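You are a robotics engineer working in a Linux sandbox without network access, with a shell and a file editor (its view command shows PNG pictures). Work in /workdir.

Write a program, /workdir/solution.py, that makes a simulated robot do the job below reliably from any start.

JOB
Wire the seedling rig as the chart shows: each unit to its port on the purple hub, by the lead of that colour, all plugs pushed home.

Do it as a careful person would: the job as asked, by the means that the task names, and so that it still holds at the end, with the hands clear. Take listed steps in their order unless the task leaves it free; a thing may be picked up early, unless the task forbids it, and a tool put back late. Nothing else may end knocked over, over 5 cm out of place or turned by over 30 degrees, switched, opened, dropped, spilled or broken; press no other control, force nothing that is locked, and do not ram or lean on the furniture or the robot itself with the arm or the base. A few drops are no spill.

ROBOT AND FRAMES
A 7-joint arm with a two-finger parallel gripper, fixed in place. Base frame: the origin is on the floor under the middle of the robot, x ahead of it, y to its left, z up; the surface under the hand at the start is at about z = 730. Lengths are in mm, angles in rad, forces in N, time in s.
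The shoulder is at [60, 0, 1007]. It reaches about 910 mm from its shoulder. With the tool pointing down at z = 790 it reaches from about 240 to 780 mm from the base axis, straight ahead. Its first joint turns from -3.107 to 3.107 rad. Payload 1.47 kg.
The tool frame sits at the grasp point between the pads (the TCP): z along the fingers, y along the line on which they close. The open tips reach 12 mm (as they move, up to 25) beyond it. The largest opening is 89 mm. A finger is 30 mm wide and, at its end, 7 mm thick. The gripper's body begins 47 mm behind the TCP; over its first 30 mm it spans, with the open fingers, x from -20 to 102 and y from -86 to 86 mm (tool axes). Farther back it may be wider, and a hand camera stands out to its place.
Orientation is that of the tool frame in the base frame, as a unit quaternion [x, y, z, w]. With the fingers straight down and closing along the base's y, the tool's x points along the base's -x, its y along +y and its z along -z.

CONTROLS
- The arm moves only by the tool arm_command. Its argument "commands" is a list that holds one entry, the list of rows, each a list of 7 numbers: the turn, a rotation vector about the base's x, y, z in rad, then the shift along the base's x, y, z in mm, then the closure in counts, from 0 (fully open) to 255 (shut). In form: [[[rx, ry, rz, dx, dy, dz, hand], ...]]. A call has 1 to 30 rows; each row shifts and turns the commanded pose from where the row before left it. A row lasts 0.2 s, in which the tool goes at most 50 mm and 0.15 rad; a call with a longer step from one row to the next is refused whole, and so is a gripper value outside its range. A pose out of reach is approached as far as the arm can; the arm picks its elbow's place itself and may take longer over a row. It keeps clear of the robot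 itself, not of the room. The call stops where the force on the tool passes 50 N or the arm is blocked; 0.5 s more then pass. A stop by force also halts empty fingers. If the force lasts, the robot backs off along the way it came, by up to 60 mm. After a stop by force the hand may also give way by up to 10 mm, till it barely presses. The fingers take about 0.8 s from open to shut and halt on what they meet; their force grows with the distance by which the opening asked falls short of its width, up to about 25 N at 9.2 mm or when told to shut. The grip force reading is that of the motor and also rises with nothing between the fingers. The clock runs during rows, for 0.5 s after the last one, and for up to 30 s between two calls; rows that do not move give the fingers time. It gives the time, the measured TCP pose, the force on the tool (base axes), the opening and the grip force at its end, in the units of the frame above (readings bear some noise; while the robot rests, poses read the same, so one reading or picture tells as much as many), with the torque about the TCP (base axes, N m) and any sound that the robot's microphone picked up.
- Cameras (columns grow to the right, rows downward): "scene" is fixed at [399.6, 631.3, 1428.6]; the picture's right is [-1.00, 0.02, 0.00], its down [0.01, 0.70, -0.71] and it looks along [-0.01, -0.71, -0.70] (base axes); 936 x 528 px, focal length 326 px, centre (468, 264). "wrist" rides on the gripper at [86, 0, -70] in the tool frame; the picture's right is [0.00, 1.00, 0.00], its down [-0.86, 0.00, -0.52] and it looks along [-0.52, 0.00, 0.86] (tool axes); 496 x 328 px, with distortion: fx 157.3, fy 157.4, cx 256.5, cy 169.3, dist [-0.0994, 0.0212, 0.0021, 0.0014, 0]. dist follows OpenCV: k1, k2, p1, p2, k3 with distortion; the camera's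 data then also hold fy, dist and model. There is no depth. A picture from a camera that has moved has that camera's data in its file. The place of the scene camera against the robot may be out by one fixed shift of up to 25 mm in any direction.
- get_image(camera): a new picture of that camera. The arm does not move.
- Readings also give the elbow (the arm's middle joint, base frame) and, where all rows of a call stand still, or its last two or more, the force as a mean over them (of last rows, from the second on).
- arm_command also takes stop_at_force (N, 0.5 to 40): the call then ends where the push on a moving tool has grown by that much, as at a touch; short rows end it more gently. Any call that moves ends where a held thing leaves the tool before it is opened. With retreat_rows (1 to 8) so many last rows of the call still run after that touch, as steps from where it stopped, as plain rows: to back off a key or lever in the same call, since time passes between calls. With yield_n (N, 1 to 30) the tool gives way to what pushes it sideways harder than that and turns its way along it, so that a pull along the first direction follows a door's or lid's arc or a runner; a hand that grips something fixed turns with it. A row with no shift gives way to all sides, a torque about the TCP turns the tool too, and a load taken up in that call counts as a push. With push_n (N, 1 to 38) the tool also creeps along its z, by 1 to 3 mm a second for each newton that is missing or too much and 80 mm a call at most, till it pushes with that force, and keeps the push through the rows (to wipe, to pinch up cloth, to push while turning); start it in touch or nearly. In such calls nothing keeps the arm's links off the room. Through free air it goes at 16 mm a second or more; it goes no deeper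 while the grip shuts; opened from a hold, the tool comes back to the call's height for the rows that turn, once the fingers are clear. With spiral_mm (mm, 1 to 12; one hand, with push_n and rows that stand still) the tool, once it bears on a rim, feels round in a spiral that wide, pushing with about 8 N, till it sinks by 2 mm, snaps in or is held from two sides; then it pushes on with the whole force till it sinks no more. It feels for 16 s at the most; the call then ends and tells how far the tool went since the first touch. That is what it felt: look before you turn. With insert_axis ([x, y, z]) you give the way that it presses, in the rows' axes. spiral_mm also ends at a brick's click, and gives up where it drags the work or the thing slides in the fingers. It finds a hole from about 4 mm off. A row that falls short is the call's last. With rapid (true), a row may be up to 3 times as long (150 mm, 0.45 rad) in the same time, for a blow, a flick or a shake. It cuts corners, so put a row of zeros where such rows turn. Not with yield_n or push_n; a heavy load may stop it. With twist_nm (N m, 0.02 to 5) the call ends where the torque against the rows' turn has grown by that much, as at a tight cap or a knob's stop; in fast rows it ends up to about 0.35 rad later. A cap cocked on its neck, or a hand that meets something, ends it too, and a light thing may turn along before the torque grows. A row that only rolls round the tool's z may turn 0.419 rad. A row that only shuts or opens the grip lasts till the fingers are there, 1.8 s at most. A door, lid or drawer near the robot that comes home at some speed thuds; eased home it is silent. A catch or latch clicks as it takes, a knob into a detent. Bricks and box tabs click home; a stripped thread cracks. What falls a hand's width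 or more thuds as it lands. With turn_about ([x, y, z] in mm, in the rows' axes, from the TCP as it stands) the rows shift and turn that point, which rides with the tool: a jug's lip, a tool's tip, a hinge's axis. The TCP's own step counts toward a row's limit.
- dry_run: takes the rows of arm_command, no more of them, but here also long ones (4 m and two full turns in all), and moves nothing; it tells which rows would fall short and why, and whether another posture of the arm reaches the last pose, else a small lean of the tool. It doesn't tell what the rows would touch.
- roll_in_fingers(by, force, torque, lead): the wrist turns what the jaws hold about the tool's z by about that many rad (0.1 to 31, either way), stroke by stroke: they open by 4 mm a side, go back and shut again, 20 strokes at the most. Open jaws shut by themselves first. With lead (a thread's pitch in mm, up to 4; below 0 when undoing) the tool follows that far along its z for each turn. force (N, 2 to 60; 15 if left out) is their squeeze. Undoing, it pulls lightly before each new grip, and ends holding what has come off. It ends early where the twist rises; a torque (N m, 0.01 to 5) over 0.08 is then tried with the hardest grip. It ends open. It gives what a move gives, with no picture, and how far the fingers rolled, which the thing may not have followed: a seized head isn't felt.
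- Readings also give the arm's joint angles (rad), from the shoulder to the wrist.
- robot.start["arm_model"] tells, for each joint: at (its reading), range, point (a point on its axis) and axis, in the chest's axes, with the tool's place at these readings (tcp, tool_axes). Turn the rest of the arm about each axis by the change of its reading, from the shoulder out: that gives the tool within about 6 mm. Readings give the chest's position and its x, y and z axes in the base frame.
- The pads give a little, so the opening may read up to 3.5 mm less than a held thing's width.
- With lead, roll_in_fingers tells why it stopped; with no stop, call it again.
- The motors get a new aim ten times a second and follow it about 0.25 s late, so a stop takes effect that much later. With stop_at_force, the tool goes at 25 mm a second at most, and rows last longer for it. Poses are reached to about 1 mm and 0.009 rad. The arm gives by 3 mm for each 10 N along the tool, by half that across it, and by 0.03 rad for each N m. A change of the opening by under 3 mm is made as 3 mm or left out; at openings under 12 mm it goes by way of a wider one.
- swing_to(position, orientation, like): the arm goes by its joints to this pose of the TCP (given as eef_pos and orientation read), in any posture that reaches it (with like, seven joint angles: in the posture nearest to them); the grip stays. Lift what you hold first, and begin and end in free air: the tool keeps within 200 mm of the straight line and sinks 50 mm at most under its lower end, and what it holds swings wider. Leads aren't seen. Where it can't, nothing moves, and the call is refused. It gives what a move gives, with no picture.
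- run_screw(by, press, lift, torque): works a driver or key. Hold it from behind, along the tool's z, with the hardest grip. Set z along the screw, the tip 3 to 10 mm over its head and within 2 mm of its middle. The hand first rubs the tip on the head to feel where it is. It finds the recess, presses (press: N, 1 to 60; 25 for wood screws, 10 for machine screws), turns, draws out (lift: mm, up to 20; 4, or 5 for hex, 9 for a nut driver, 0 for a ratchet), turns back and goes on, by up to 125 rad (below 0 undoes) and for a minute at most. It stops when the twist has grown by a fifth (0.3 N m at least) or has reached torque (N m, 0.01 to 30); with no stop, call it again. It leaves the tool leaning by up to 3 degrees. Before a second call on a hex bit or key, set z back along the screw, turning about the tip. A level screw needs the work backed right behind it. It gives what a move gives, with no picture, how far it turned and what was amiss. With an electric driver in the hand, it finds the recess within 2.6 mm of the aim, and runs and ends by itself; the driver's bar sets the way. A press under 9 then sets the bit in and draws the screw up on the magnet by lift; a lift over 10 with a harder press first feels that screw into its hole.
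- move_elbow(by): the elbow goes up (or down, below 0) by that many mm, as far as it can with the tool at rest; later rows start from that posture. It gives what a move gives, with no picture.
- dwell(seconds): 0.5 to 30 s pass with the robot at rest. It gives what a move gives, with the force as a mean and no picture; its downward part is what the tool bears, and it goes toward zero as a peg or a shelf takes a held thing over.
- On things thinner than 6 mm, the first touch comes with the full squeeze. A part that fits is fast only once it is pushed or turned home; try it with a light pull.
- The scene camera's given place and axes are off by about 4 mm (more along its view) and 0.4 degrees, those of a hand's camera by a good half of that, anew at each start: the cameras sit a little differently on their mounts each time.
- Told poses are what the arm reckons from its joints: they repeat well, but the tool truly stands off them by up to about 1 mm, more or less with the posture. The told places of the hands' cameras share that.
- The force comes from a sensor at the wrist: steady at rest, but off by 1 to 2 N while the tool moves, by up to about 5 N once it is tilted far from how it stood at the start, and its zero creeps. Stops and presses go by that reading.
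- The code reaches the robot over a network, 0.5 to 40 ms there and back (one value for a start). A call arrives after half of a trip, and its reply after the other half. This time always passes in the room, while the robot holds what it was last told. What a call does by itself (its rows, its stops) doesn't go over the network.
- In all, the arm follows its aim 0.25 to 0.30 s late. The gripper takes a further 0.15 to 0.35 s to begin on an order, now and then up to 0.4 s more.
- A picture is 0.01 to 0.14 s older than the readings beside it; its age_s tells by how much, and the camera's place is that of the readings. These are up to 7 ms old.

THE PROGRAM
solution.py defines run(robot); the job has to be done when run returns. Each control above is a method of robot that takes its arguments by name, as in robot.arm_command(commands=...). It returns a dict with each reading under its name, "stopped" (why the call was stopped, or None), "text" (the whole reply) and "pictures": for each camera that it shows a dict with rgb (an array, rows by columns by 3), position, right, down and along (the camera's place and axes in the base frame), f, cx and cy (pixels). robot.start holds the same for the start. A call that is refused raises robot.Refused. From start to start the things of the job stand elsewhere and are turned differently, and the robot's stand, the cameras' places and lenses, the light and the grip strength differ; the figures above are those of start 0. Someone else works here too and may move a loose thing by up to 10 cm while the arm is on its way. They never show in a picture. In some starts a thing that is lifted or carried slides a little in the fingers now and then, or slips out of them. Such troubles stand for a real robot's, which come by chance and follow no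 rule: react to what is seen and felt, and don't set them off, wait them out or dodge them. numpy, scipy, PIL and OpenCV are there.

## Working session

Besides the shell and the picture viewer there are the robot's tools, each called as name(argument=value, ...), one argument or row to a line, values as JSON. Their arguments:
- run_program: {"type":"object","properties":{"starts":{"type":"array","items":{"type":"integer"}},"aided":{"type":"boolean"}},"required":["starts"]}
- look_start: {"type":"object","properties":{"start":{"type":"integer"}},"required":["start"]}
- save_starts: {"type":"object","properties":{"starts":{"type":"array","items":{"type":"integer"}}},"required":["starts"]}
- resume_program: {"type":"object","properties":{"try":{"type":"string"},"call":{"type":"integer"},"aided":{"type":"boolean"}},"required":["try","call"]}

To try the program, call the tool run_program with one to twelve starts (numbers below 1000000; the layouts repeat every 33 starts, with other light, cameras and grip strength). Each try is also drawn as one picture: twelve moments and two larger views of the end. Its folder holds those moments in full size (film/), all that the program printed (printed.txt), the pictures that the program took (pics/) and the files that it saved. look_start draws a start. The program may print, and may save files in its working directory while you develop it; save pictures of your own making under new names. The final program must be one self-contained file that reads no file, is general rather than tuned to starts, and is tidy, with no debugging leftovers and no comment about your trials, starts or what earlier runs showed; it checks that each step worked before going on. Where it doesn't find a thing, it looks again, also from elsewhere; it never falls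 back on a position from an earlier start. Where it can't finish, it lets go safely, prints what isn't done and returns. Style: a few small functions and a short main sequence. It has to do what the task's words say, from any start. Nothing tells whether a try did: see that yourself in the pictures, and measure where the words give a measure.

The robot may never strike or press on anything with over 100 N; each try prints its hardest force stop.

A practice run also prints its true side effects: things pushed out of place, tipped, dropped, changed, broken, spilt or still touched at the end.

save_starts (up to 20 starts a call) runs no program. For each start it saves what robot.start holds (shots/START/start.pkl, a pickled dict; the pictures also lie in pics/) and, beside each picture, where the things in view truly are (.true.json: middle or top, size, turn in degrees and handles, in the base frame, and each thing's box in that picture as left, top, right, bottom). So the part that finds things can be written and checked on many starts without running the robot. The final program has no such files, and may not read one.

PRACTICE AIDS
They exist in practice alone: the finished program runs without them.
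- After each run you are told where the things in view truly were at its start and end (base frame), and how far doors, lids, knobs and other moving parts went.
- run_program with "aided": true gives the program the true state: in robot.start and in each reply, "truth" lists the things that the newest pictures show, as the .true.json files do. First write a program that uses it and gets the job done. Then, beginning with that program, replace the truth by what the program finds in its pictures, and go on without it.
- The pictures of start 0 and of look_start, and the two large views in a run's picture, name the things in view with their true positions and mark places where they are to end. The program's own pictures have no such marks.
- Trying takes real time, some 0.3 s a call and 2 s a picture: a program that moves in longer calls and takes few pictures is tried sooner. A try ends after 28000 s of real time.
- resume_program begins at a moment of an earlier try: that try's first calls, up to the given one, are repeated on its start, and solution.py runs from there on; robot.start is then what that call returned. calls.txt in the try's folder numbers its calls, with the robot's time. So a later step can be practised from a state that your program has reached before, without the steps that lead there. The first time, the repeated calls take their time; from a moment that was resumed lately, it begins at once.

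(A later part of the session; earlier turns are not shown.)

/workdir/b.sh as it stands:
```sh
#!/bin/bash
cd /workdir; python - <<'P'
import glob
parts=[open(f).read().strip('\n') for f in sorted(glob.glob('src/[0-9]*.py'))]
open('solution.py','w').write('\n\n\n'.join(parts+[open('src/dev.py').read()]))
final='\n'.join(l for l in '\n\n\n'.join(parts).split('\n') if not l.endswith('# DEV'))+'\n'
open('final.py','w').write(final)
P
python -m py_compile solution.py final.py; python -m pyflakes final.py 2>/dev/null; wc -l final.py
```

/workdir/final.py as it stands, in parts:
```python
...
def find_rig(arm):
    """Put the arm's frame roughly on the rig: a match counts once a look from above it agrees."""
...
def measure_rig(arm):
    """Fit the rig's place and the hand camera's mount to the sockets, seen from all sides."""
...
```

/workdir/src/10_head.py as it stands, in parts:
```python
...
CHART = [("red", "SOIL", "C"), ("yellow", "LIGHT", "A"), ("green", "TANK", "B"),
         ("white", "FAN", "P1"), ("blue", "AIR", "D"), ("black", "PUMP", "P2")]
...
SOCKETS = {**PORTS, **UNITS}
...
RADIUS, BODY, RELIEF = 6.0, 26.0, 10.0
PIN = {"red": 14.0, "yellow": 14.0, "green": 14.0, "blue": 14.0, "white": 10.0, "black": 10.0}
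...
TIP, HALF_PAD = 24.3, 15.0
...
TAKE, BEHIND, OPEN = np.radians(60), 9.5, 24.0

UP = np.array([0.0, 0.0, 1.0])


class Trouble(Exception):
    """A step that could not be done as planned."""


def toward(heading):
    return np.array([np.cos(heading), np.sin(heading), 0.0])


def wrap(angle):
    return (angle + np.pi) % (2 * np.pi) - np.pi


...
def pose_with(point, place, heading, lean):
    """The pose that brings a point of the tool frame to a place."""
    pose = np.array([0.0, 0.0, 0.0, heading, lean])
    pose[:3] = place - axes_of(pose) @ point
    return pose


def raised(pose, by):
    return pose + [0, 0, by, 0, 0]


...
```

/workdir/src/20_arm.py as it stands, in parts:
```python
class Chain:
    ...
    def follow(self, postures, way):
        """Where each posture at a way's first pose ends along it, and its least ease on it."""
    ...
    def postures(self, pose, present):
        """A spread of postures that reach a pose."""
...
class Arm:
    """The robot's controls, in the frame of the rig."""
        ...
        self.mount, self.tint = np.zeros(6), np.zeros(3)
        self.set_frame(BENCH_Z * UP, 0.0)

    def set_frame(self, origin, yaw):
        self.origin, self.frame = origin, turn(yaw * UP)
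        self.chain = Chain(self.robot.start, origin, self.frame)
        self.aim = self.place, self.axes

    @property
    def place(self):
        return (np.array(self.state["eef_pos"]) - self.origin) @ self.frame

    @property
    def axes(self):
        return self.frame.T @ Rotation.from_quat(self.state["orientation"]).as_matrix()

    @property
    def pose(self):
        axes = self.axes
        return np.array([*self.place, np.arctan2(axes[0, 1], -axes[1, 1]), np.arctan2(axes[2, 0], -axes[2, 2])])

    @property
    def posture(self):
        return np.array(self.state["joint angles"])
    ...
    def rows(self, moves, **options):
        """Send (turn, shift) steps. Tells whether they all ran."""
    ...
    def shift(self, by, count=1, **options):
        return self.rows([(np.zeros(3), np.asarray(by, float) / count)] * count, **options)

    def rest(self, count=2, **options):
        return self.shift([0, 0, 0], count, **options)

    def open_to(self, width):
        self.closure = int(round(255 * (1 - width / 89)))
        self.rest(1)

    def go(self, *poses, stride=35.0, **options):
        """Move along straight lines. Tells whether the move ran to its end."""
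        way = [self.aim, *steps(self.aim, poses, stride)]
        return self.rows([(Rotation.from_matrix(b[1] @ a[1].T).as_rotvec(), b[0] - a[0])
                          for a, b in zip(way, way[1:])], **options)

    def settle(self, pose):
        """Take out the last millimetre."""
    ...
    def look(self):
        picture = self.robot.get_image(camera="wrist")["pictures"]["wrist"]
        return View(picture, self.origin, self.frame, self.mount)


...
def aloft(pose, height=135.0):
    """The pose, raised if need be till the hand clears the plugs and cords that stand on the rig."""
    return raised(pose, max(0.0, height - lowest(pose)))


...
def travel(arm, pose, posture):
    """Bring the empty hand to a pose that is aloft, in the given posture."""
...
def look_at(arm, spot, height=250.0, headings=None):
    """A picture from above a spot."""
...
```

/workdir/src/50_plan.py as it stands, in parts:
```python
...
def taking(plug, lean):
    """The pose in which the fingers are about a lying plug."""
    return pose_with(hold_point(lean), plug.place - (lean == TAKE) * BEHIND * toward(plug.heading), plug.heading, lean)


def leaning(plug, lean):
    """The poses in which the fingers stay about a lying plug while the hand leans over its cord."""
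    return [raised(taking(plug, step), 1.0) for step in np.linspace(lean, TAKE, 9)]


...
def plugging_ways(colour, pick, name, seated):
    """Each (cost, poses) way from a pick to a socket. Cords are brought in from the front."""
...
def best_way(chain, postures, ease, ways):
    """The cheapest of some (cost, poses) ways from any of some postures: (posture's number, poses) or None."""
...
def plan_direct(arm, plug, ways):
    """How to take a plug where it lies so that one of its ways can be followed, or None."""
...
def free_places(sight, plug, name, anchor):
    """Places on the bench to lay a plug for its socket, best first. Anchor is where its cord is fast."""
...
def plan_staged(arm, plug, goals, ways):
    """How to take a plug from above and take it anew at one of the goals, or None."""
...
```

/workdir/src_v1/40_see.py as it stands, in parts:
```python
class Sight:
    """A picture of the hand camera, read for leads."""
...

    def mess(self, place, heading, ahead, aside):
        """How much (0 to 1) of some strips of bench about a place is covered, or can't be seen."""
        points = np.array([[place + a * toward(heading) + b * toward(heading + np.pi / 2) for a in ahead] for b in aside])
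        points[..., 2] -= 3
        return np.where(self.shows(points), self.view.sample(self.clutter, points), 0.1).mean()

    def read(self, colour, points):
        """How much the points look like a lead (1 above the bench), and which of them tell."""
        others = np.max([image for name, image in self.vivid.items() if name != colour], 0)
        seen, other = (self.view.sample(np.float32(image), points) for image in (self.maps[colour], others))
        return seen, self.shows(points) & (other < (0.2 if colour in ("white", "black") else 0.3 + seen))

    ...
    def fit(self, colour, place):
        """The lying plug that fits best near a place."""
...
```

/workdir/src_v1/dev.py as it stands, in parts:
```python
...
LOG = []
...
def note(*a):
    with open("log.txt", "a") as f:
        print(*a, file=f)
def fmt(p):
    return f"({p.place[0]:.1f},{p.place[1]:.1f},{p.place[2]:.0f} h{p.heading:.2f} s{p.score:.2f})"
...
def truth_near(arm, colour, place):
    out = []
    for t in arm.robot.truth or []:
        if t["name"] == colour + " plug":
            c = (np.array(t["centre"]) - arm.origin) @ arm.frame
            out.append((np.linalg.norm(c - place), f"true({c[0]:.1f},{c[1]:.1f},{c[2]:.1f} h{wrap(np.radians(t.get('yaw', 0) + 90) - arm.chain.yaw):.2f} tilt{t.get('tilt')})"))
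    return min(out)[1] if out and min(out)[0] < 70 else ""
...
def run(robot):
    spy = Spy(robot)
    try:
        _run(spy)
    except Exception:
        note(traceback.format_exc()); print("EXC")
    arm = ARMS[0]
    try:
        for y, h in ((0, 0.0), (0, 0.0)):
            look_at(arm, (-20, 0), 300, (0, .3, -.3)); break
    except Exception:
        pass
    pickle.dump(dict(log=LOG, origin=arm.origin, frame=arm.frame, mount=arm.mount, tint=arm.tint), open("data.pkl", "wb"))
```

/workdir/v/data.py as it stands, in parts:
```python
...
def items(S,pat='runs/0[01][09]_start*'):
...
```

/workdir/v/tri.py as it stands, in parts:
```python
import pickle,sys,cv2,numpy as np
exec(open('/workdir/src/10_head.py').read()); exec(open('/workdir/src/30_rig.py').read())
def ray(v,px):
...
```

```bash
cd /workdir && cat > src/60_work.py <<'E'
def let_go(arm, by=35.0):
    """Open the fingers and draw them back along themselves."""
    arm.open_to(OPEN)
    arm.shift(-by * arm.axes[:, 2], 3)
    arm.go(aloft(arm.pose))


def shut_on_plug(arm):
    arm.open_to(0)
    if abs(arm.width - 2 * RADIUS) > 1.5:
        raise Trouble("the fingers did not shut on the plug alone")


def grip(arm, pick, height):
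    """Come down about a lying plug from a height, feel for the bench and shut the fingers."""
    arm.go(raised(pick, height))
    arm.settle(raised(pick, height))
    arm.rows([(np.zeros(3), -by * UP) for by in [3] * (height // 5) + [1] * (4 + height - 3 * (height // 5))], stop_at_force=3)
    note("touch", np.round(arm.place - pick[:3], 2).tolist())  # DEV
    if arm.place[2] > pick[2] + 1.2:
        raise Trouble("something lies under the fingers")
    arm.shift([*(pick[:3] - arm.place)[:2], 1.5])
    shut_on_plug(arm)


def take(arm, colour, plan):
    """Take a lying plug as planned, after a last look from close by."""
    arm.open_to(OPEN)
    travel(arm, aloft(plan.pick), plan.posture)
    arm.go(raised(plan.pick, 50))
    plug = Sight(arm, arm.look()).fit(colour, plan.plug.place)
    note("close look", fmt(plug), "planned", fmt(plan.plug), truth_near(arm, colour, plug.place))  # DEV
    if plug.score < 0.6 or abs(wrap(plug.heading - plan.plug.heading)) > 0.3:
        raise Trouble("the plug doesn't lie where it did")
    grip(arm, taking(plug, plan.pick[4]), 15)


def carry(arm, *poses):
    if not arm.go(*poses, stride=25) or arm.width < RADIUS:
        raise Trouble("the plug was lost or caught on the way")


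def set_down(arm, way):
    """Carry the held plug along a way that ends just above the bench, and lower it."""
    carry(arm, *way)
    arm.shift([0, 0, -14], 7, stop_at_force=3)


def take_anew(arm, colour, plan):
    """Set the held plug down and lean over its cord. The fingers stay near it, so that the cord can't turn it."""
    set_down(arm, plan.way[1:])
    note("set down", np.round(arm.place - taking(plan.goal, plan.pick[4])[:3], 1).tolist())  # DEV
    arm.open_to(2 * RADIUS + 3.5)
    if not arm.go(*leaning(plan.goal, plan.pick[4]), stop_at_force=12):
        raise Trouble("something is in the way of the hand")
    plug, way = Sight(arm, arm.look()).fit(colour, plan.goal.place), toward(plan.goal.heading)
    note("caged look", fmt(plug), "planned", fmt(plan.goal), truth_near(arm, colour, plug.place), arm.width)  # DEV
    slid = (plug.place - plan.goal.place) @ way * (plug.score > 0.6 and toward(plug.heading) @ way > 0.8)
    grip(arm, taking(plan.goal._replace(place=plan.goal.place + slid * way), TAKE), 2)


def tap(arm, spot):
    """Go over a spot and come down till the pin touches. Returns how far below the spot the TCP then is."""
    off = spot - arm.place
    arm.rows([(np.zeros(3), max(off[2] + 2, 0) * UP), (np.zeros(3), off * (1, 1, 0))])
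    arm.shift((spot[2] - 6 - arm.place[2]) * UP, int(arm.place[2] - spot[2]) + 6, stop_at_force=3)
    note("tap", np.round(arm.place - spot, 2).tolist())  # DEV
    return spot[2] - arm.place[2]


def push(arm, zero, force, floor):
    """Push down in small steps, giving way sideways, up to a force or a height. Tells whether the plug snapped in."""
    heard = len(arm.sounds)
    for _ in range(45):
        load = arm.force - zero
        note("push", np.round(arm.pose, 2).tolist(), np.round(load, 1).tolist(), "left", round(arm.place[2] - floor, 1))  # DEV
        if "snap" in arm.sounds[heard:] or load[2] > force or arm.place[2] < floor - 5:
            break
        arm.shift([*np.clip(0.2 * load[:2] - 0.15 * arm.outward, -0.8, 0.8), -1.3 if np.linalg.norm(load[:2]) < 2 else -0.5])
    return "snap" in arm.sounds[heard:]


def relax(arm, zero):
    """Give way to the load on the hand."""
    for _ in range(4):
        load = arm.force - zero
        if np.linalg.norm(load) > 2:
            arm.shift(load * (0.2, 0.2, 0.35))


def insert(arm, home, depth):
    """Feel for the socket with the pin and push. Returns how far the plug stays out, or None if it snapped in."""
    ahead, aside, rim = toward(home[3]), toward(home[3] + np.pi / 2), home[:3] + depth * UP
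    hover = raised(home, depth + 7) + [*6.5 * aside, 0, 0]
    carry(arm, hover)
    arm.look()  # DEV
    note("hover", truth_near(arm, None, arm.place), "tip", np.round(arm.place + (home[:3] * 0), 1).tolist())  # DEV
    arm.settle(hover)
    arm.rest(3)
    zero = arm.force
    rim[2] -= tap(arm, rim + 6.5 * aside)
    note("deck", round(rim[2] - home[2] - depth, 1))  # DEV
    for a, b in TAPS:
        if tap(arm, rim + a * ahead + b * aside) < 0.7:
            continue
        snapped = push(arm, zero, 8, rim[2] - depth)
        if snapped or arm.place[2] < rim[2] - 2.8:
            snapped = snapped or push(arm, zero, 20, rim[2] - depth)
            relax(arm, zero)
            return None if snapped else arm.place[2] - rim[2] + depth
        relax(arm, zero)
    raise Trouble("the pin did not find the hole")


def press_home(arm, socket, out):
    """Press a plug that stands out of its socket home, with the fingertips behind its body."""
    arm.open_to(OPEN)
    for higher in (0, 3, 6):
        over = pose_with(TIP * UP, socket + (BODY + np.clip(out, 4, 9) + 1 + higher) * UP, arm.pose[3], 0.0)
        arm.go(over, stop_at_force=12)
        arm.settle(over)
        arm.rest(3)
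        zero = arm.force
        arm.open_to(0)
        note("press", arm.width, np.round(arm.force - zero, 1).tolist())  # DEV
        snapped = push(arm, zero, 33, socket[2] + BODY + TIP - 3)
        relax(arm, zero)
        arm.open_to(OPEN)
        if snapped:
            return
    raise Trouble("the plug did not snap in")


def plug_in(arm, name, colour, home):
    """Push the held plug home from above its socket, and let go."""
    out = insert(arm, home, PIN[colour])
    if out is not None:
        press_home(arm, SOCKETS[name], out)
    let_go(arm)


def draw_out(arm, name, colour, side):
    """Unplug a lead, lift it clear, lay its loose end on the free bench to one side and plug it in again."""
    socket, plans = SOCKETS[name], []
    for heading in (0.0, 0.8, -0.8):
        home, ways = pose_with(TIP * UP, socket + 6 * UP, heading, 0.0), []
        for height, far, lean in itertools.product((480, 400), (260, 160), (0.0, 0.7)):
            way = [np.array([x, socket[1] + side * y, z, heading, lean]) for x, y, z in
                   [(socket[0] - 30, 0, height), (-140, far, height), (-140, far, 300), (-110, 0, 200)]]
            ways.append((lean - (height + far) / 100, [home, aloft(home), *way, aloft(home)]))
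        starts = arm.chain.postures(aloft(home), arm.posture)
        best = best_way(arm.chain, *arm.chain.follow(starts, [aloft(home), home]), ways)
        if best:
            break
    else:
        raise Trouble("the lead can't be lifted")
    arm.open_to(OPEN)
    travel(arm, aloft(home), starts[best[0]])
    arm.go(raised(home, 40))
    arm.settle(raised(home, 40))
    if not arm.go(home, stride=8, stop_at_force=8):
        raise Trouble("something is in the way of the hand")
    shut_on_plug(arm)
    return best[1]


class Job:
    """What is plugged in so far, and where the loose plugs were last seen."""

    TOUR = [(-80, 300), (-80, -300), (-90, 0), (60, 320), (60, -320), (-100, 160), (-100, -160), (-60, 470), (-60, -450)]

    def __init__(self, arm):
        self.arm, self.seated, self.hints, self.tried = arm, {}, {colour: [] for colour in PIN}, []

    def survey(self):
        for spot in self.TOUR[:2]:
            sight = Sight(self.arm, look_at(self.arm, spot, 270, (0, 0.4, -0.4)))
            for colour in PIN:
                self.hints[colour] += [plug.place for plug in sight.plugs(colour, np.array([*spot, 0]), 250) if plug.score > 0.8][:1]

    def end_of(self, colour):
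        """The socket that holds a plug of a lead, or None."""
        return next((name for name, lead in self.seated.items() if lead == colour), None)

    def search(self, colour):
        """A sight and the loose plugs of a lead in it."""
        anchor, spots = SOCKETS.get(self.end_of(colour)), []
        for spot in self.hints[colour] + self.TOUR:
            spot = np.array([*spot[:2], 0.0]) if anchor is None else dragged(np.array([*spot[:2], 0.0]), anchor)
            if any(np.linalg.norm(spot - other) < 70 for other in spots):
                continue
            spots.append(spot)
            sight = Sight(self.arm, look_at(self.arm, spot, 250, (0, 0.5, -0.5)))
            plugs = [plug for plug in sight.plugs(colour, spot, 200) if plug.score > 0.82 and
                     (anchor is None or not sight.behind(plug.place, anchor))][:2]
            note("search", colour, np.round(spot[:2]).tolist(), [fmt(plug) for plug in plugs])  # DEV
            if plugs:
                self.hints[colour] = [plug.place for plug in plugs] + self.hints[colour][-1:]
                return sight, plugs
        raise Lost("no loose plug was found")

    def plan(self, colour, name, ways):
        """Find a loose plug of a lead and plan how to take it for a socket."""
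        arm, (sight, plugs) = self.arm, self.search(colour)
        mess = [sight.mess(plug.place, plug.heading, range(-22, 16, 3), (-20, -16, -12, 12, 16, 20))
                + sum(np.linalg.norm(plug.place - place) < 8 for place in self.tried) for plug in plugs]
        note("mess", np.round(mess, 2).tolist())  # DEV
        plugs = [plugs[i] for i in np.argsort(mess) if mess[i] < min(mess) + 0.03]
        plan = next(filter(None, (plan_direct(arm, plug, ways) for plug in plugs)), None)
        if not plan:
            middle = np.array([-110, 0.6 * plugs[0].place[1] + 0.3 * SOCKETS[name][1], 0])
            sight = Sight(arm, look_at(arm, middle, 300, (0, 0.3, -0.3)))
            plan = plan_staged(arm, plugs[0], free_places(sight, plugs[0], name, SOCKETS.get(self.end_of(colour))), ways)
        if not plan:
            raise Lost("the plug is out of the hand's reach")
        return plan

    def connect(self, colour, name):
        """Put a loose plug of a lead into a socket."""
        arm, ways = self.arm, lambda pick: plugging_ways(colour, pick, name, self.seated)
        plan = self.plan(colour, name, ways)
        note("PLAN", colour, name, fmt(plan.plug), "lean", round(plan.pick[4], 2), "to", plan.goal and fmt(plan.goal))  # DEV
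        self.tried.append(plan.plug.place)
        take(arm, colour, plan)
        self.hints[colour] = [place for place in self.hints[colour] if place is not plan.plug.place] + [plan.plug.place]
        if plan.goal:
            take_anew(arm, colour, plan)
        best = best_way(arm.chain, arm.posture[None], np.ones(1), ways(arm.pose))
        if not best:
            raise Trouble("the arm can't bring the plug to its socket")
        way = best[1]
        carry(arm, *way[1:-1])
        try:
            plug_in(arm, name, colour, way[-1])
        except Trouble:
            if arm.closure == 255 and arm.width > RADIUS:
                set_down(arm, [raised(arm.pose, 20), *way[-2:0:-1]])
            raise
        self.seated[name] = colour

    def lay_out(self, colour, side):
        """Bring the loose end of a half-plugged lead back to the free bench."""
        name = self.end_of(colour)
        note("DRAW OUT", colour, name, side)  # DEV
        way = draw_out(self.arm, name, colour, side)
        del self.seated[name]
        self.hints[colour] = [way[4][:3]]
        self.arm.shift(20 * UP, 5)
        carry(self.arm, *way[1:])
        plug_in(self.arm, name, colour, way[0])
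        self.seated[name] = colour

    def wire(self, colour, unit, port):
        """Try for a while to plug in both ends of a lead."""
        misses, side = 0, np.sign(SOCKETS[unit][1])
        for _ in range(8):
            name = next((name for name in (port, unit) if name not in self.seated), None)
            if name is None or misses >= 3 and not self.end_of(colour):
                return
            try:
                if misses >= 3:
                    misses, side = 0, -side
                    self.lay_out(colour, -side)
                self.connect(colour, name)
                misses = 0
            except Trouble as trouble:
                note("TROUBLE", colour, trouble)  # DEV
                misses += 3 if isinstance(trouble, Lost) else 1
                let_go(self.arm, 10)


def dragged(place, socket):
    """About where a plug ends when the other end of its cord goes to a socket."""
    off = (place - socket) * (1, 1, 0)
    return socket * (1, 1, 0) + off * min(1.0, 340 / np.linalg.norm(off))


def run(robot):
    arm = Arm(robot)
    arm.open_to(OPEN)
    find_rig(arm)
    measure_rig(arm)
    job = Job(arm)
    job.survey()
    for _ in range(2):
        for colour, unit, port in CHART:
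            if port in job.seated and unit in job.seated: continue  # DEV
            job.wire(colour, unit, port)
            look_at(arm, (20, 0), 280, (0, .3, -.3)); note("OVERVIEW", colour, len(LOG) - 1)  # DEV
    print("Not done:", [name for name in SOCKETS if name not in job.seated])
E
python - <<'E'
p='src/10_head.py'; s=open(p).read()
s=s.replace('''UP = np.array([0.0, 0.0, 1.0])
''','''UP = np.array([0.0, 0.0, 1.0])

# Where the pin taps for a socket's hole, ahead and aside of its place. Plugs tend to lean one way in the grip.
TAPS = sorted(((1.6 * a + 0.8 * (b % 2) + 0.5, 1.4 * b) for a in range(-2, 4) for b in range(-2, 3)),
              key=lambda spot: np.hypot(spot[0] - 0.9, 1.3 * spot[1]))
''').replace('''def toward(''','''class Lost(Trouble):
    """A plug that is nowhere to be taken."""


def toward(''',1); open(p,'w').write(s)
p='src/40_see.py'; s=open(p).read()
s=s.replace('''    def mess(self''','''    def behind(self, place, socket):
        """Whether a place shows behind a plug that stands in a socket."""
        ray, eye = place - self.view.place, self.view.place
        return any(np.linalg.norm(eye + ray * (z - eye[2]) / ray[2] - (*socket[:2], z)) < 14 for z in (45, 55, 65))

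    def mess(self''',1); open(p,'w').write(s)
p='src/20_arm.py'; s=open(p).read()
s=s.replace('''    @property
    def posture(self):''','''    @property
    def outward(self):
        """The level direction from the shoulder to the TCP."""
        off = (self.place - self.chain.shoulder)[:2]
        return off / np.linalg.norm(off)

    @property
    def posture(self):''',1); open(p,'w').write(s)
p='src/dev.py'; s=open(p).read()
s=s.replace('if t["name"] == colour + " plug":','if t["name"].endswith((colour or "") + " plug"):')
s=s.replace('''    try:
        for y, h in ((0, 0.0), (0, 0.0)):
            look_at(arm, (-20, 0), 300, (0, .3, -.3)); break
    except Exception:
        pass
''','')
open(p,'w').write(s)
E
grep '^push' runs/011_start0/log.txt | head -8; grep -A3 '^push' runs/011_start0/log.txt | head -8 | cut -c1-200
```

```text
push [-14.45, 82.11, 84.84, 2.29, -0.52] [-0.1, -0.1, -0.2] left 11.5
push [-14.15, 81.91, 84.24, 2.29, -0.53] [0.2, -2.4, 1.0] left 10.9
push [-14.15, 81.71, 83.84, 2.29, -0.53] [-0.8, -1.3, 1.6] left 10.5
push [-14.05, 81.91, 83.64, 2.29, -0.53] [-0.6, -1.1, 2.4] left 10.3
push [-13.95, 81.81, 82.44, 2.29, -0.53] [-0.8, -0.6, 4.0] left 9.1
push [-14.05, 81.91, 82.34, 2.29, -0.53] [0.8, -1.0, 3.8] left 9.0
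push [-14.15, 81.91, 81.84, 2.3, -0.53] [0.2, 0.1, 5.0] left 8.5
push [-14.25, 81.51, 79.24, 2.3, -0.53] [1.0, 1.2, 3.0] left 5.9
push [-14.45, 82.11, 84.84, 2.29, -0.52] [-0.1, -0.1, -0.2] left 11.5
  #138 arm_c 1  t 221.4 real 188 [439.5, 67.3, 814.2] F [0.0, -1.8, 0.8] w 12.0 q [-0.08, -0.03, 0.42, 2.64, -1.02, 0.56, -1.06]  
push [-14.15, 81.91, 84.24, 2.29, -0.53] [0.2, -2.4, 1.0] left 10.9
  #139 arm_c 1  t 222.2 real 188 [439.5, 67.1, 813.8] F [-1.0, -0.7, 1.4] w 12.0 q [-0.09, -0.04, 0.41, 2.64, -1.02, 0.56, -1.06]  
push [-14.15, 81.71, 83.84, 2.29, -0.53] [-0.8, -1.3, 1.6] left 10.5
  #140 arm_c 1  t 222.9 real 189 [439.6, 67.3, 813.6] F [-0.8, -0.5, 2.1] w 12.0 q [-0.09, -0.03, 0.41, 2.64, -1.03, 0.56, -1.06]  
push [-14.05, 81.91, 83.64, 2.29, -0.53] [-0.6, -1.1, 2.4] left 10.3
  #141 arm_c 1  t 223.7 real 190 [439.7, 67.2, 812.4] F [-1.0, 0.0, 3.8] w 12.0 q [-0.08, -0.03, 0.41, 2.63, -1.02, 0.56, -1.06]  
```

```bash
cd /workdir && ./b.sh
```

```text
986 final.py
```

run_program(
  starts=[0,1,3,7],
  aided=true,
)

```text
start 0: the program ran to its end; ended at 2700 s after 2183 calls; force stops 0; side effects: none; picture: runs/012_start0/film.png
truly, at the start (base frame, mm): red lead middle [614.0, 285.0, 732.0]; red plug middle [492.0, 302.0, 736.0], turned 91.0 degrees; red plug middle [493.0, 264.0, 736.0], turned 91.0 degrees; yellow lead middle [408.0, -264.0, 732.0]; yellow plug middle [344.0, -162.0, 736.0], turned 74.0 degrees; yellow plug middle [333.0, -198.0, 736.0], turned 74.0 degrees; blue lead middle [468.0, -472.0, 732.0]; blue plug middle [346.0, -454.0, 736.0], turned 91.0 degrees; blue plug middle [346.0, -492.0, 736.0], turned 91.0 degrees; green lead middle [428.0, 344.0, 732.0]; green plug middle [313.0, 386.0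, 736.0], turned 77.0 degrees; green plug middle [304.0, 349.0, 736.0], turned 77.0 degrees; black lead middle [592.0, 491.0, 732.0]; black plug middle [477.0, 450.0, 736.0], turned 119.0 degrees; black plug middle [496.0, 417.0, 736.0], turned 119.0 degrees; white lead middle [485.0, -392.0, 732.0]
truly, at the end (base frame, mm): red lead middle [481.0, 95.0, 795.0]; red plug middle [544.0, 165.0, 781.0], turned -128.0 degrees; red plug middle [453.0, 7.0, 781.0], turned 168.0 degrees; yellow lead middle [489.0, 17.0, 790.0]; yellow plug middle [541.0, 63.0, 776.0], turned 79.0 degrees; yellow plug middle [453.0, 95.0, 781.0], turned 66.0 degrees; blue lead middle [525.0, -66.0, 809.0]; blue plug middle [453.0, -37.0, 781.0], turned 101.0 degrees; blue plug middle [544.0, 21.0, 781.0], turned 30.0 degrees; green lead middle [473.0, -10.0, 797.0]; green plug middle [453.0, 51.0, 782.0], turned 43.0 degrees; green plug middle [544.0, -51.0, 781.0], turned 100.0 degrees; black lead middle [489.0, -166.0, 788.0]; black plug middle [453.0, -125.0, 785.0], turned -172.0 degrees; black plug middle [544.0, -123.0, 783.0], turned 134.0 degrees; white lead middle [561.0, -113.0, 794.0]
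Not done: []

start 1: the program ran to its end; ended at 1650 s after 1444 calls; force stops 0; side effects: seedling yellow lead is still touched; seedling blue lead is still touched; picture: runs/012_start1/film.png
truly, at the start (base frame, mm): red lead middle [202.0, 557.0, 732.0]; red plug middle [186.0, 477.0, 736.0], turned 123.0 degrees; red plug middle [207.0, 446.0, 736.0], turned 123.0 degrees; yellow lead middle [535.0, 264.0, 738.0]; yellow plug middle [411.0, 278.0, 736.0], turned 102.0 degrees; yellow plug middle [419.0, 240.0, 736.0], turned 101.0 degrees; blue lead middle [689.0, 175.0, 732.0]; blue plug middle [634.0, 64.0, 736.0], turned 163.0 degrees; blue plug middle [671.0, 53.0, 736.0], turned 163.0 degrees; green lead middle [218.0, 610.0, 739.0]; green plug middle [123.0, 534.0, 736.0], turned 137.0 degrees; green plug middle [151.0, 509.0, 736.0], turned 137.0 degrees; black lead middle [112.0, 702.0, 732.0]; black plug middle [-9.0, 692.0, 736.0], turned 104.0 degrees; black plug middle [0.0, 656.0, 736.0], turned 104.0 degrees; white lead middle [589.0, 284.0, 732.0]
truly, at the end (base frame, mm): red lead middle [402.0, 560.0, 800.0]; red plug middle [339.0, 643.0, 781.0], turned 125.0 degrees; yellow lead middle [331.0, 590.0, 773.0]; yellow plug middle [390.0, 592.0, 781.0], turned -101.0 degrees; blue lead middle [404.0, 504.0, 806.0]; blue plug middle [442.0, 542.0, 790.0], turned -77.0 degrees; green lead middle [456.0, 442.0, 797.0]; black lead middle [112.0, 702.0, 732.0]; black plug middle [-9.0, 692.0, 736.0], turned 104.0 degrees; black plug middle [0.0, 656.0, 736.0], turned 104.0 degrees; white lead middle [617.0, 555.0, 741.0]; white plug middle [711.0, 490.0, 737.0], turned -110.0 degrees; white plug middle [691.0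, 460.0, 736.0], turned -148.0 degrees; wiring chart middle [620.0, 673.0, 863.0], turned -33.0 degrees
EXC

start 3: the program ran to its end; ended at 1076 s after 920 calls; force stops 0; side effects: none; picture: runs/012_start3/film.png
truly, at the start (base frame, mm): red lead middle [240.0, 573.0, 733.0]; red plug middle [174.0, 473.0, 736.0], turned 158.0 degrees; red plug middle [206.0, 452.0, 736.0], turned 156.0 degrees; yellow lead middle [618.0, 121.0, 732.0]; yellow plug middle [498.0, 96.0, 736.0], turned 111.0 degrees; yellow plug middle [511.0, 60.0, 736.0], turned 111.0 degrees; blue lead middle [826.0, 28.0, 734.0]; blue plug middle [701.0, 8.0, 736.0], turned 106.0 degrees; blue plug middle [719.0, -25.0, 736.0], turned 103.0 degrees; green lead middle [162.0, 574.0, 734.0]; green plug middle [54.0, 509.0, 736.0], turned 128.0 degrees; green plug middle [81.0, 485.0, 736.0], turned 129.0 degrees; black lead middle [127.0, 708.0, 732.0]; black plug middle [58.0, 608.0, 736.0], turned 155.0 degrees; black plug middle [93.0, 591.0, 736.0], turned 155.0 degrees; white lead middle [739.0, 4.0, 732.0]
truly, at the end (base frame, mm): red lead middle [365.0, 435.0, 784.0]; red plug middle [421.0, 361.0, 781.0], turned -158.0 degrees; red plug middle [374.0, 537.0, 781.0], turned 165.0 degrees; yellow lead middle [443.0, 429.0, 795.0]; yellow plug middle [359.0, 423.0, 781.0], turned 173.0 degrees; yellow plug middle [425.0, 486.0, 781.0], turned 144.0 degrees; blue lead middle [423.0, 362.0, 802.0]; blue plug middle [476.0, 435.0, 781.0], turned 55.0 degrees; blue plug middle [453.0, 330.0, 781.0], turned 84.0 degrees; green lead middle [431.0, 385.0, 801.0]; green plug middle [390.0, 392.0, 781.0], turned 96.0 degrees; green plug middle [527.0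, 384.0, 781.0], turned -79.0 degrees; black lead middle [529.0, 304.0, 807.0]; black plug middle [514.0, 267.0, 784.0], turned -147.0 degrees; black plug middle [578.0, 332.0, 783.0], turned -34.0 degrees; white lead middle [570.0, 351.0, 813.0]
Not done: []

start 7: the program ran to its end; ended at 1460 s after 1184 calls; force stops 0; side effects: none; picture: runs/012_start7/film.png
truly, at the start (base frame, mm): red lead middle [219.0, 482.0, 733.0]; red plug middle [156.0, 375.0, 736.0], turned 158.0 degrees; red plug middle [192.0, 362.0, 736.0], turned 159.0 degrees; yellow lead middle [738.0, 147.0, 734.0]; yellow plug middle [628.0, 92.0, 736.0], turned 124.0 degrees; yellow plug middle [650.0, 61.0, 736.0], turned 128.0 degrees; blue lead middle [760.0, 67.0, 732.0]; blue plug middle [726.0, -52.0, 736.0], turned 170.0 degrees; blue plug middle [763.0, -56.0, 736.0], turned 175.0 degrees; green lead middle [283.0, 567.0, 732.0]; green plug middle [164.0, 535.0, 736.0], turned 115.0 degrees; green plug middle [180.0, 501.0, 736.0], turned 118.0 degrees; black lead middle [159.0, 598.0, 732.0]; black plug middle [72.0, 514.0, 736.0], turned 143.0 degrees; black plug middle [102.0, 491.0, 736.0], turned 143.0 degrees; white lead middle [592.0, 92.0, 741.0]
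truly, at the end (base frame, mm): red lead middle [404.0, 409.0, 788.0]; red plug middle [421.0, 290.0, 781.0], turned 77.0 degrees; red plug middle [374.0, 466.0, 781.0], turned 146.0 degrees; yellow lead middle [362.0, 356.0, 782.0]; yellow plug middle [425.0, 415.0, 781.0], turned -90.0 degrees; yellow plug middle [359.0, 352.0, 781.0], turned 38.0 degrees; blue lead middle [494.0, 333.0, 795.0]; blue plug middle [453.0, 259.0, 781.0], turned 135.0 degrees; blue plug middle [440.0, 275.0, 776.0], turned -104.0 degrees; green lead middle [274.0, 438.0, 748.0]; green plug middle [183.0, 380.0, 736.0], turned -46.0 degrees; green plug middle [361.0, 400.0, 754.0], turned 142.0 degrees; black lead middle [552.0, 232.0, 778.0]; black plug middle [515.0, 197.0, 783.0], turned 90.0 degrees; black plug middle [577.0, 263.0, 783.0], turned -4.0 degrees; white lead middle [576.0, 219.0, 785.0]
Not done: ['B', 'AIR', 'TANK']
```

```bash
cd /workdir; cat > v/lg.sh <<'E'
#!/bin/bash
# condensed log: v/lg.sh run [pattern]
awk '/^  #/{n=$1; next} /^push/{gsub(/[][,]/,""); np++; lp=sprintf("(%d pushes, left %s F %s)",np,$NF,$9); p=1; next} /^tap/{gsub(/[][,]/,""); t=t sprintf("%.1f ",-$4); p=1; next} {if(p){print "   taps " t lp; t="";lp="";np=0}; p=0; print n, substr($0,1,150)}' /workdir/runs/$1/log.txt | grep -v "${2:-XXXX}"
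E
chmod +x v/lg.sh; v/lg.sh 012_start3 'mess\|touch\|set down\|close look\|search\|deck' | cut -c1-140
```

```text
#13 calib 5 49 [-3.245, -3.0711, 0.0495, -0.0214, -0.0003, -0.0034, -0.0007, 0.0935, -0.3623, 3.5044] [0.16 0.43]
#21 PLAN red C (-94.3,276.3,6 h-2.73 s0.98) lean 0.0 to (-130.0,180.0,6 h-1.20 s1.00)
#34 caged look (-131.9,178.2,6 h-1.57 s0.77) planned (-130.0,180.0,6 h-1.20 s1.00) true(-131.3,174.0,6.0 h-1.60 tilt90) 15.6
#44 hover true(0.9,17.6,70.0 h2.92 tilt11) tip [-21.1, 21.9, 95.0]
   taps 0.3 
   taps -3.2 -3.4 -3.6 -0.1 -2.3 -2.5 -0.0 -2.7 -0.0 -0.3 -2.4 -2.5 -0.4 -2.0 -2.4 -3.2 -3.3 -3.1 -3.0 -3.2 -3.1 -3.0 -3.2 -3.0 -3.0 -3.2 -2
#112 TROUBLE red the pin did not find the hole
#117 PLAN red C (-124.3,171.0,6 h-1.61 s0.97) lean 1.05 to None
#129 hover true(5.1,17.6,73.0 h-1.95 tilt1) tip [-9.3, 2.3, 94.6]
   taps 0.6 
   taps 3.1 (13 pushes, left 3.9 F 13.0)
#149 EVENT #149 snap 
   taps (1 pushes, left -0.3 F 9.0)
#159 PLAN red SOIL (-65.6,218.0,6 h-1.24 s0.95) lean 0.0 to (-160.0,240.0,6 h1.90 s1.00)
#165 TROUBLE red something lies under the fingers
#172 PLAN red SOIL (-65.3,218.8,6 h-1.26 s0.96) lean 0.0 to (-160.0,240.0,6 h1.90 s1.00)
#181 TROUBLE red something lies under the fingers
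#188 PLAN red SOIL (-65.4,218.4,6 h-1.24 s0.95) lean 0.0 to (-160.0,240.0,6 h1.90 s1.00)
#197 TROUBLE red something lies under the fingers
#200 DRAW OUT red C 1.0
#209 EVENT #209 pop 
#213 hover true(-0.6,28.9,73.0 h-1.95 tilt1) tip [-0.3, 29.3, 91.9]
   taps 0.7 
   taps 1.3 (16 pushes, left 4.2 F 14.3)
#236 EVENT #236 snap 
   taps (1 pushes, left -0.1 F 9.0)
#245 PLAN red SOIL (-166.8,240.2,6 h1.37 s0.98) lean 1.05 to None
#256 hover true(87.9,173.5,71.0 h-2.61 tilt3) tip [70.1, 185.5, 93.5]
   taps -0.6 
   taps 2.5 (18 pushes, left 3.7 F 16.1)
#279 EVENT #279 snap 
   taps (1 pushes, left -0.3 F 11.9)
#288 OVERVIEW red 29
#292 PLAN yellow A (-128.7,-222.0,6 h2.71 s0.98) lean 0.0 to (-130.0,-160.0,6 h1.20 s1.00)
#305 caged look (-131.1,-159.2,6 h1.31 s0.96) planned (-130.0,-160.0,6 h1.20 s1.00) true(-129.3,-157.6,6.0 h1.31 tilt90) 15.6
#316 hover true(4.8,103.8,74.0 h-2.49 tilt2) tip [-13.4, 93.8, 95.3]
   taps 0.7 
   taps 1.0 (16 pushes, left 3.6 F 14.1)
#339 EVENT #339 snap 
   taps (1 pushes, left -0.6 F 9.8)
#352 PLAN yellow LIGHT (-150.7,-101.4,6 h-2.27 s0.95) lean 0.0 to (-120.0,-150.0,6 h-1.57 s1.00)
#368 caged look (-121.1,-152.2,6 h-1.79 s0.95) planned (-120.0,-150.0,6 h-1.57 s1.00) true(-121.5,-154.0,6.0 h-1.78 tilt90) 15.6
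#377 hover true(95.3,104.2,73.0 h-3.00 tilt4) tip [77.3, 91.5, 95.3]
   taps 0.6 
   taps 1.2 (18 pushes, left 3.8 F 15.3)
#402 EVENT #402 snap 
   taps (1 pushes, left -0.6 F 11.5)
#411 OVERVIEW yellow 40
#413 PLAN green B (-146.4,368.8,6 h1.98 s0.97) lean 1.05 to None
#428 hover true(-5.0,61.4,72.0 h2.45 tilt5) tip [-18.4, 77.2, 94.4]
   taps 0.3 
   taps 0.9 (20 pushes, left 3.9 F 20.4)
#462 press 7.2 [0.0, 0.1, -0.0]
   taps (9 pushes, left 7.7 F 13.8)
#471 EVENT #471 snap 
   taps (1 pushes, left 3.8 F 8.8)
#481 PLAN green TANK (-167.0,276.4,6 h2.07 s0.97) lean 1.05 to None
#493 hover true(87.4,-42.9,71.0 h-0.59 tilt1) tip [70.1, -30.2, 94.2]
   taps -0.5 
   taps 1.1 (18 pushes, left 3.9 F 14.2)
#518 EVENT #518 snap 
   taps (1 pushes, left -0.1 F 9.6)
#527 OVERVIEW green 47
#531 PLAN white P1 (-131.7,-397.5,6 h2.49 s0.92) lean 0.0 to (-130.0,-310.0,6 h1.57 s1.00)
#548 caged look (-129.6,-308.9,6 h1.79 s0.82) planned (-130.0,-310.0,6 h1.57 s1.00)  15.6
#555 hover  tip [-18.1, -55.2, 89.6]
   taps 2.1 
   taps 1.2 (13 pushes, left 4.3 F 13.8)
#575 EVENT #575 snap 
   taps (1 pushes, left 0.3 F 9.0)
#586 PLAN white FAN (-91.4,-322.8,6 h-2.29 s0.95) lean 0.0 to (-130.0,-330.0,6 h-1.57 s1.00)
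#599 caged look (-130.4,-329.6,6 h-1.79 s0.66) planned (-130.0,-330.0,6 h-1.57 s1.00)  15.2
#609 hover  tip [77.2, -197.0, 90.3]
   taps 1.3 
   taps 1.0 (14 pushes, left 4.2 F 15.2)
#630 EVENT #630 snap 
   taps (1 pushes, left 0.5 F 10.8)
#639 OVERVIEW white 58
#643 PLAN blue D (-66.5,-464.7,6 h2.49 s0.97) lean 0.0 to (-130.0,-320.0,6 h1.57 s1.00)
#658 caged look (-129.3,-320.4,6 h1.57 s0.96) planned (-130.0,-320.0,6 h1.57 s1.00) true(-130.7,-318.1,6.0 h1.57 tilt90) 15.6
#666 hover true(-3.9,-27.0,71.0 h2.27 tilt3) tip [-17.6, -10.7, 94.3]
   taps -0.4 
   taps 2.0 (14 pushes, left 3.9 F 14.4)
#687 EVENT #687 snap 
   taps (1 pushes, left -0.1 F 8.5)
#696 PLAN blue AIR (16.5,-334.4,6 h-1.65 s0.97) lean 0.0 to (-130.0,-270.0,6 h-1.57 s1.00)
#710 caged look (-128.1,-274.9,6 h-1.16 s0.84) planned (-130.0,-270.0,6 h-1.57 s1.00) true(-126.7,-278.5,7.0 h2.03 tilt86) 15.6
#719 hover true(97.0,33.5,65.0 h1.77 tilt6) tip [78.7, 19.6, 98.2]
   taps -10.7 
   taps -0.0 -0.1 -0.1 -0.1 -0.2 -0.1 -0.2 -0.2 3.2 (21 pushes, left 3.6 F 8.0)
#763 EVENT #763 snap 
   taps (1 pushes, left -0.8 F 3.1)
#771 OVERVIEW blue 69
#775 PLAN black P2 (-83.9,451.9,6 h-2.79 s0.97) lean 0.0 to (-130.0,240.0,6 h0.80 s1.00)
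#792 caged look (-128.8,237.8,6 h0.46 s0.75) planned (-130.0,240.0,6 h0.80 s1.00) true(-127.3,239.1,10.0 h0.51 tilt88) 15.6
#803 hover true(-0.7,-118.9,69.0 h-1.79 tilt3) tip [-17.6, -123.0, 91.2]
   taps -2.2 
   taps 0.1 0.1 -0.0 0.1 1.2 (16 pushes, left 4.7 F 20.9)
#841 press 7.2 [0.1, -0.2, 0.0]
   taps (13 pushes, left 7.5 F 22.9)
#854 EVENT #854 snap 
   taps (1 pushes, left 3.6 F 20.1)
#866 PLAN black PUMP (-114.8,172.1,6 h1.75 s0.95) lean 0.0 to (-130.0,80.0,6 h1.57 s1.00)
#882 caged look (-130.4,79.6,6 h1.50 s0.84) planned (-130.0,80.0,6 h1.57 s1.00) true(-130.2,80.0,6.0 h-1.64 tilt90) 15.6
#892 hover true(88.4,-114.3,67.0 h0.18 tilt3) tip [70.8, -102.0, 89.6]
   taps -1.4 
   taps 1.4 (14 pushes, left 3.9 F 16.0)
#911 EVENT #911 snap 
   taps (1 pushes, left -0.2 F 16.3)
#920 OVERVIEW black 80
```

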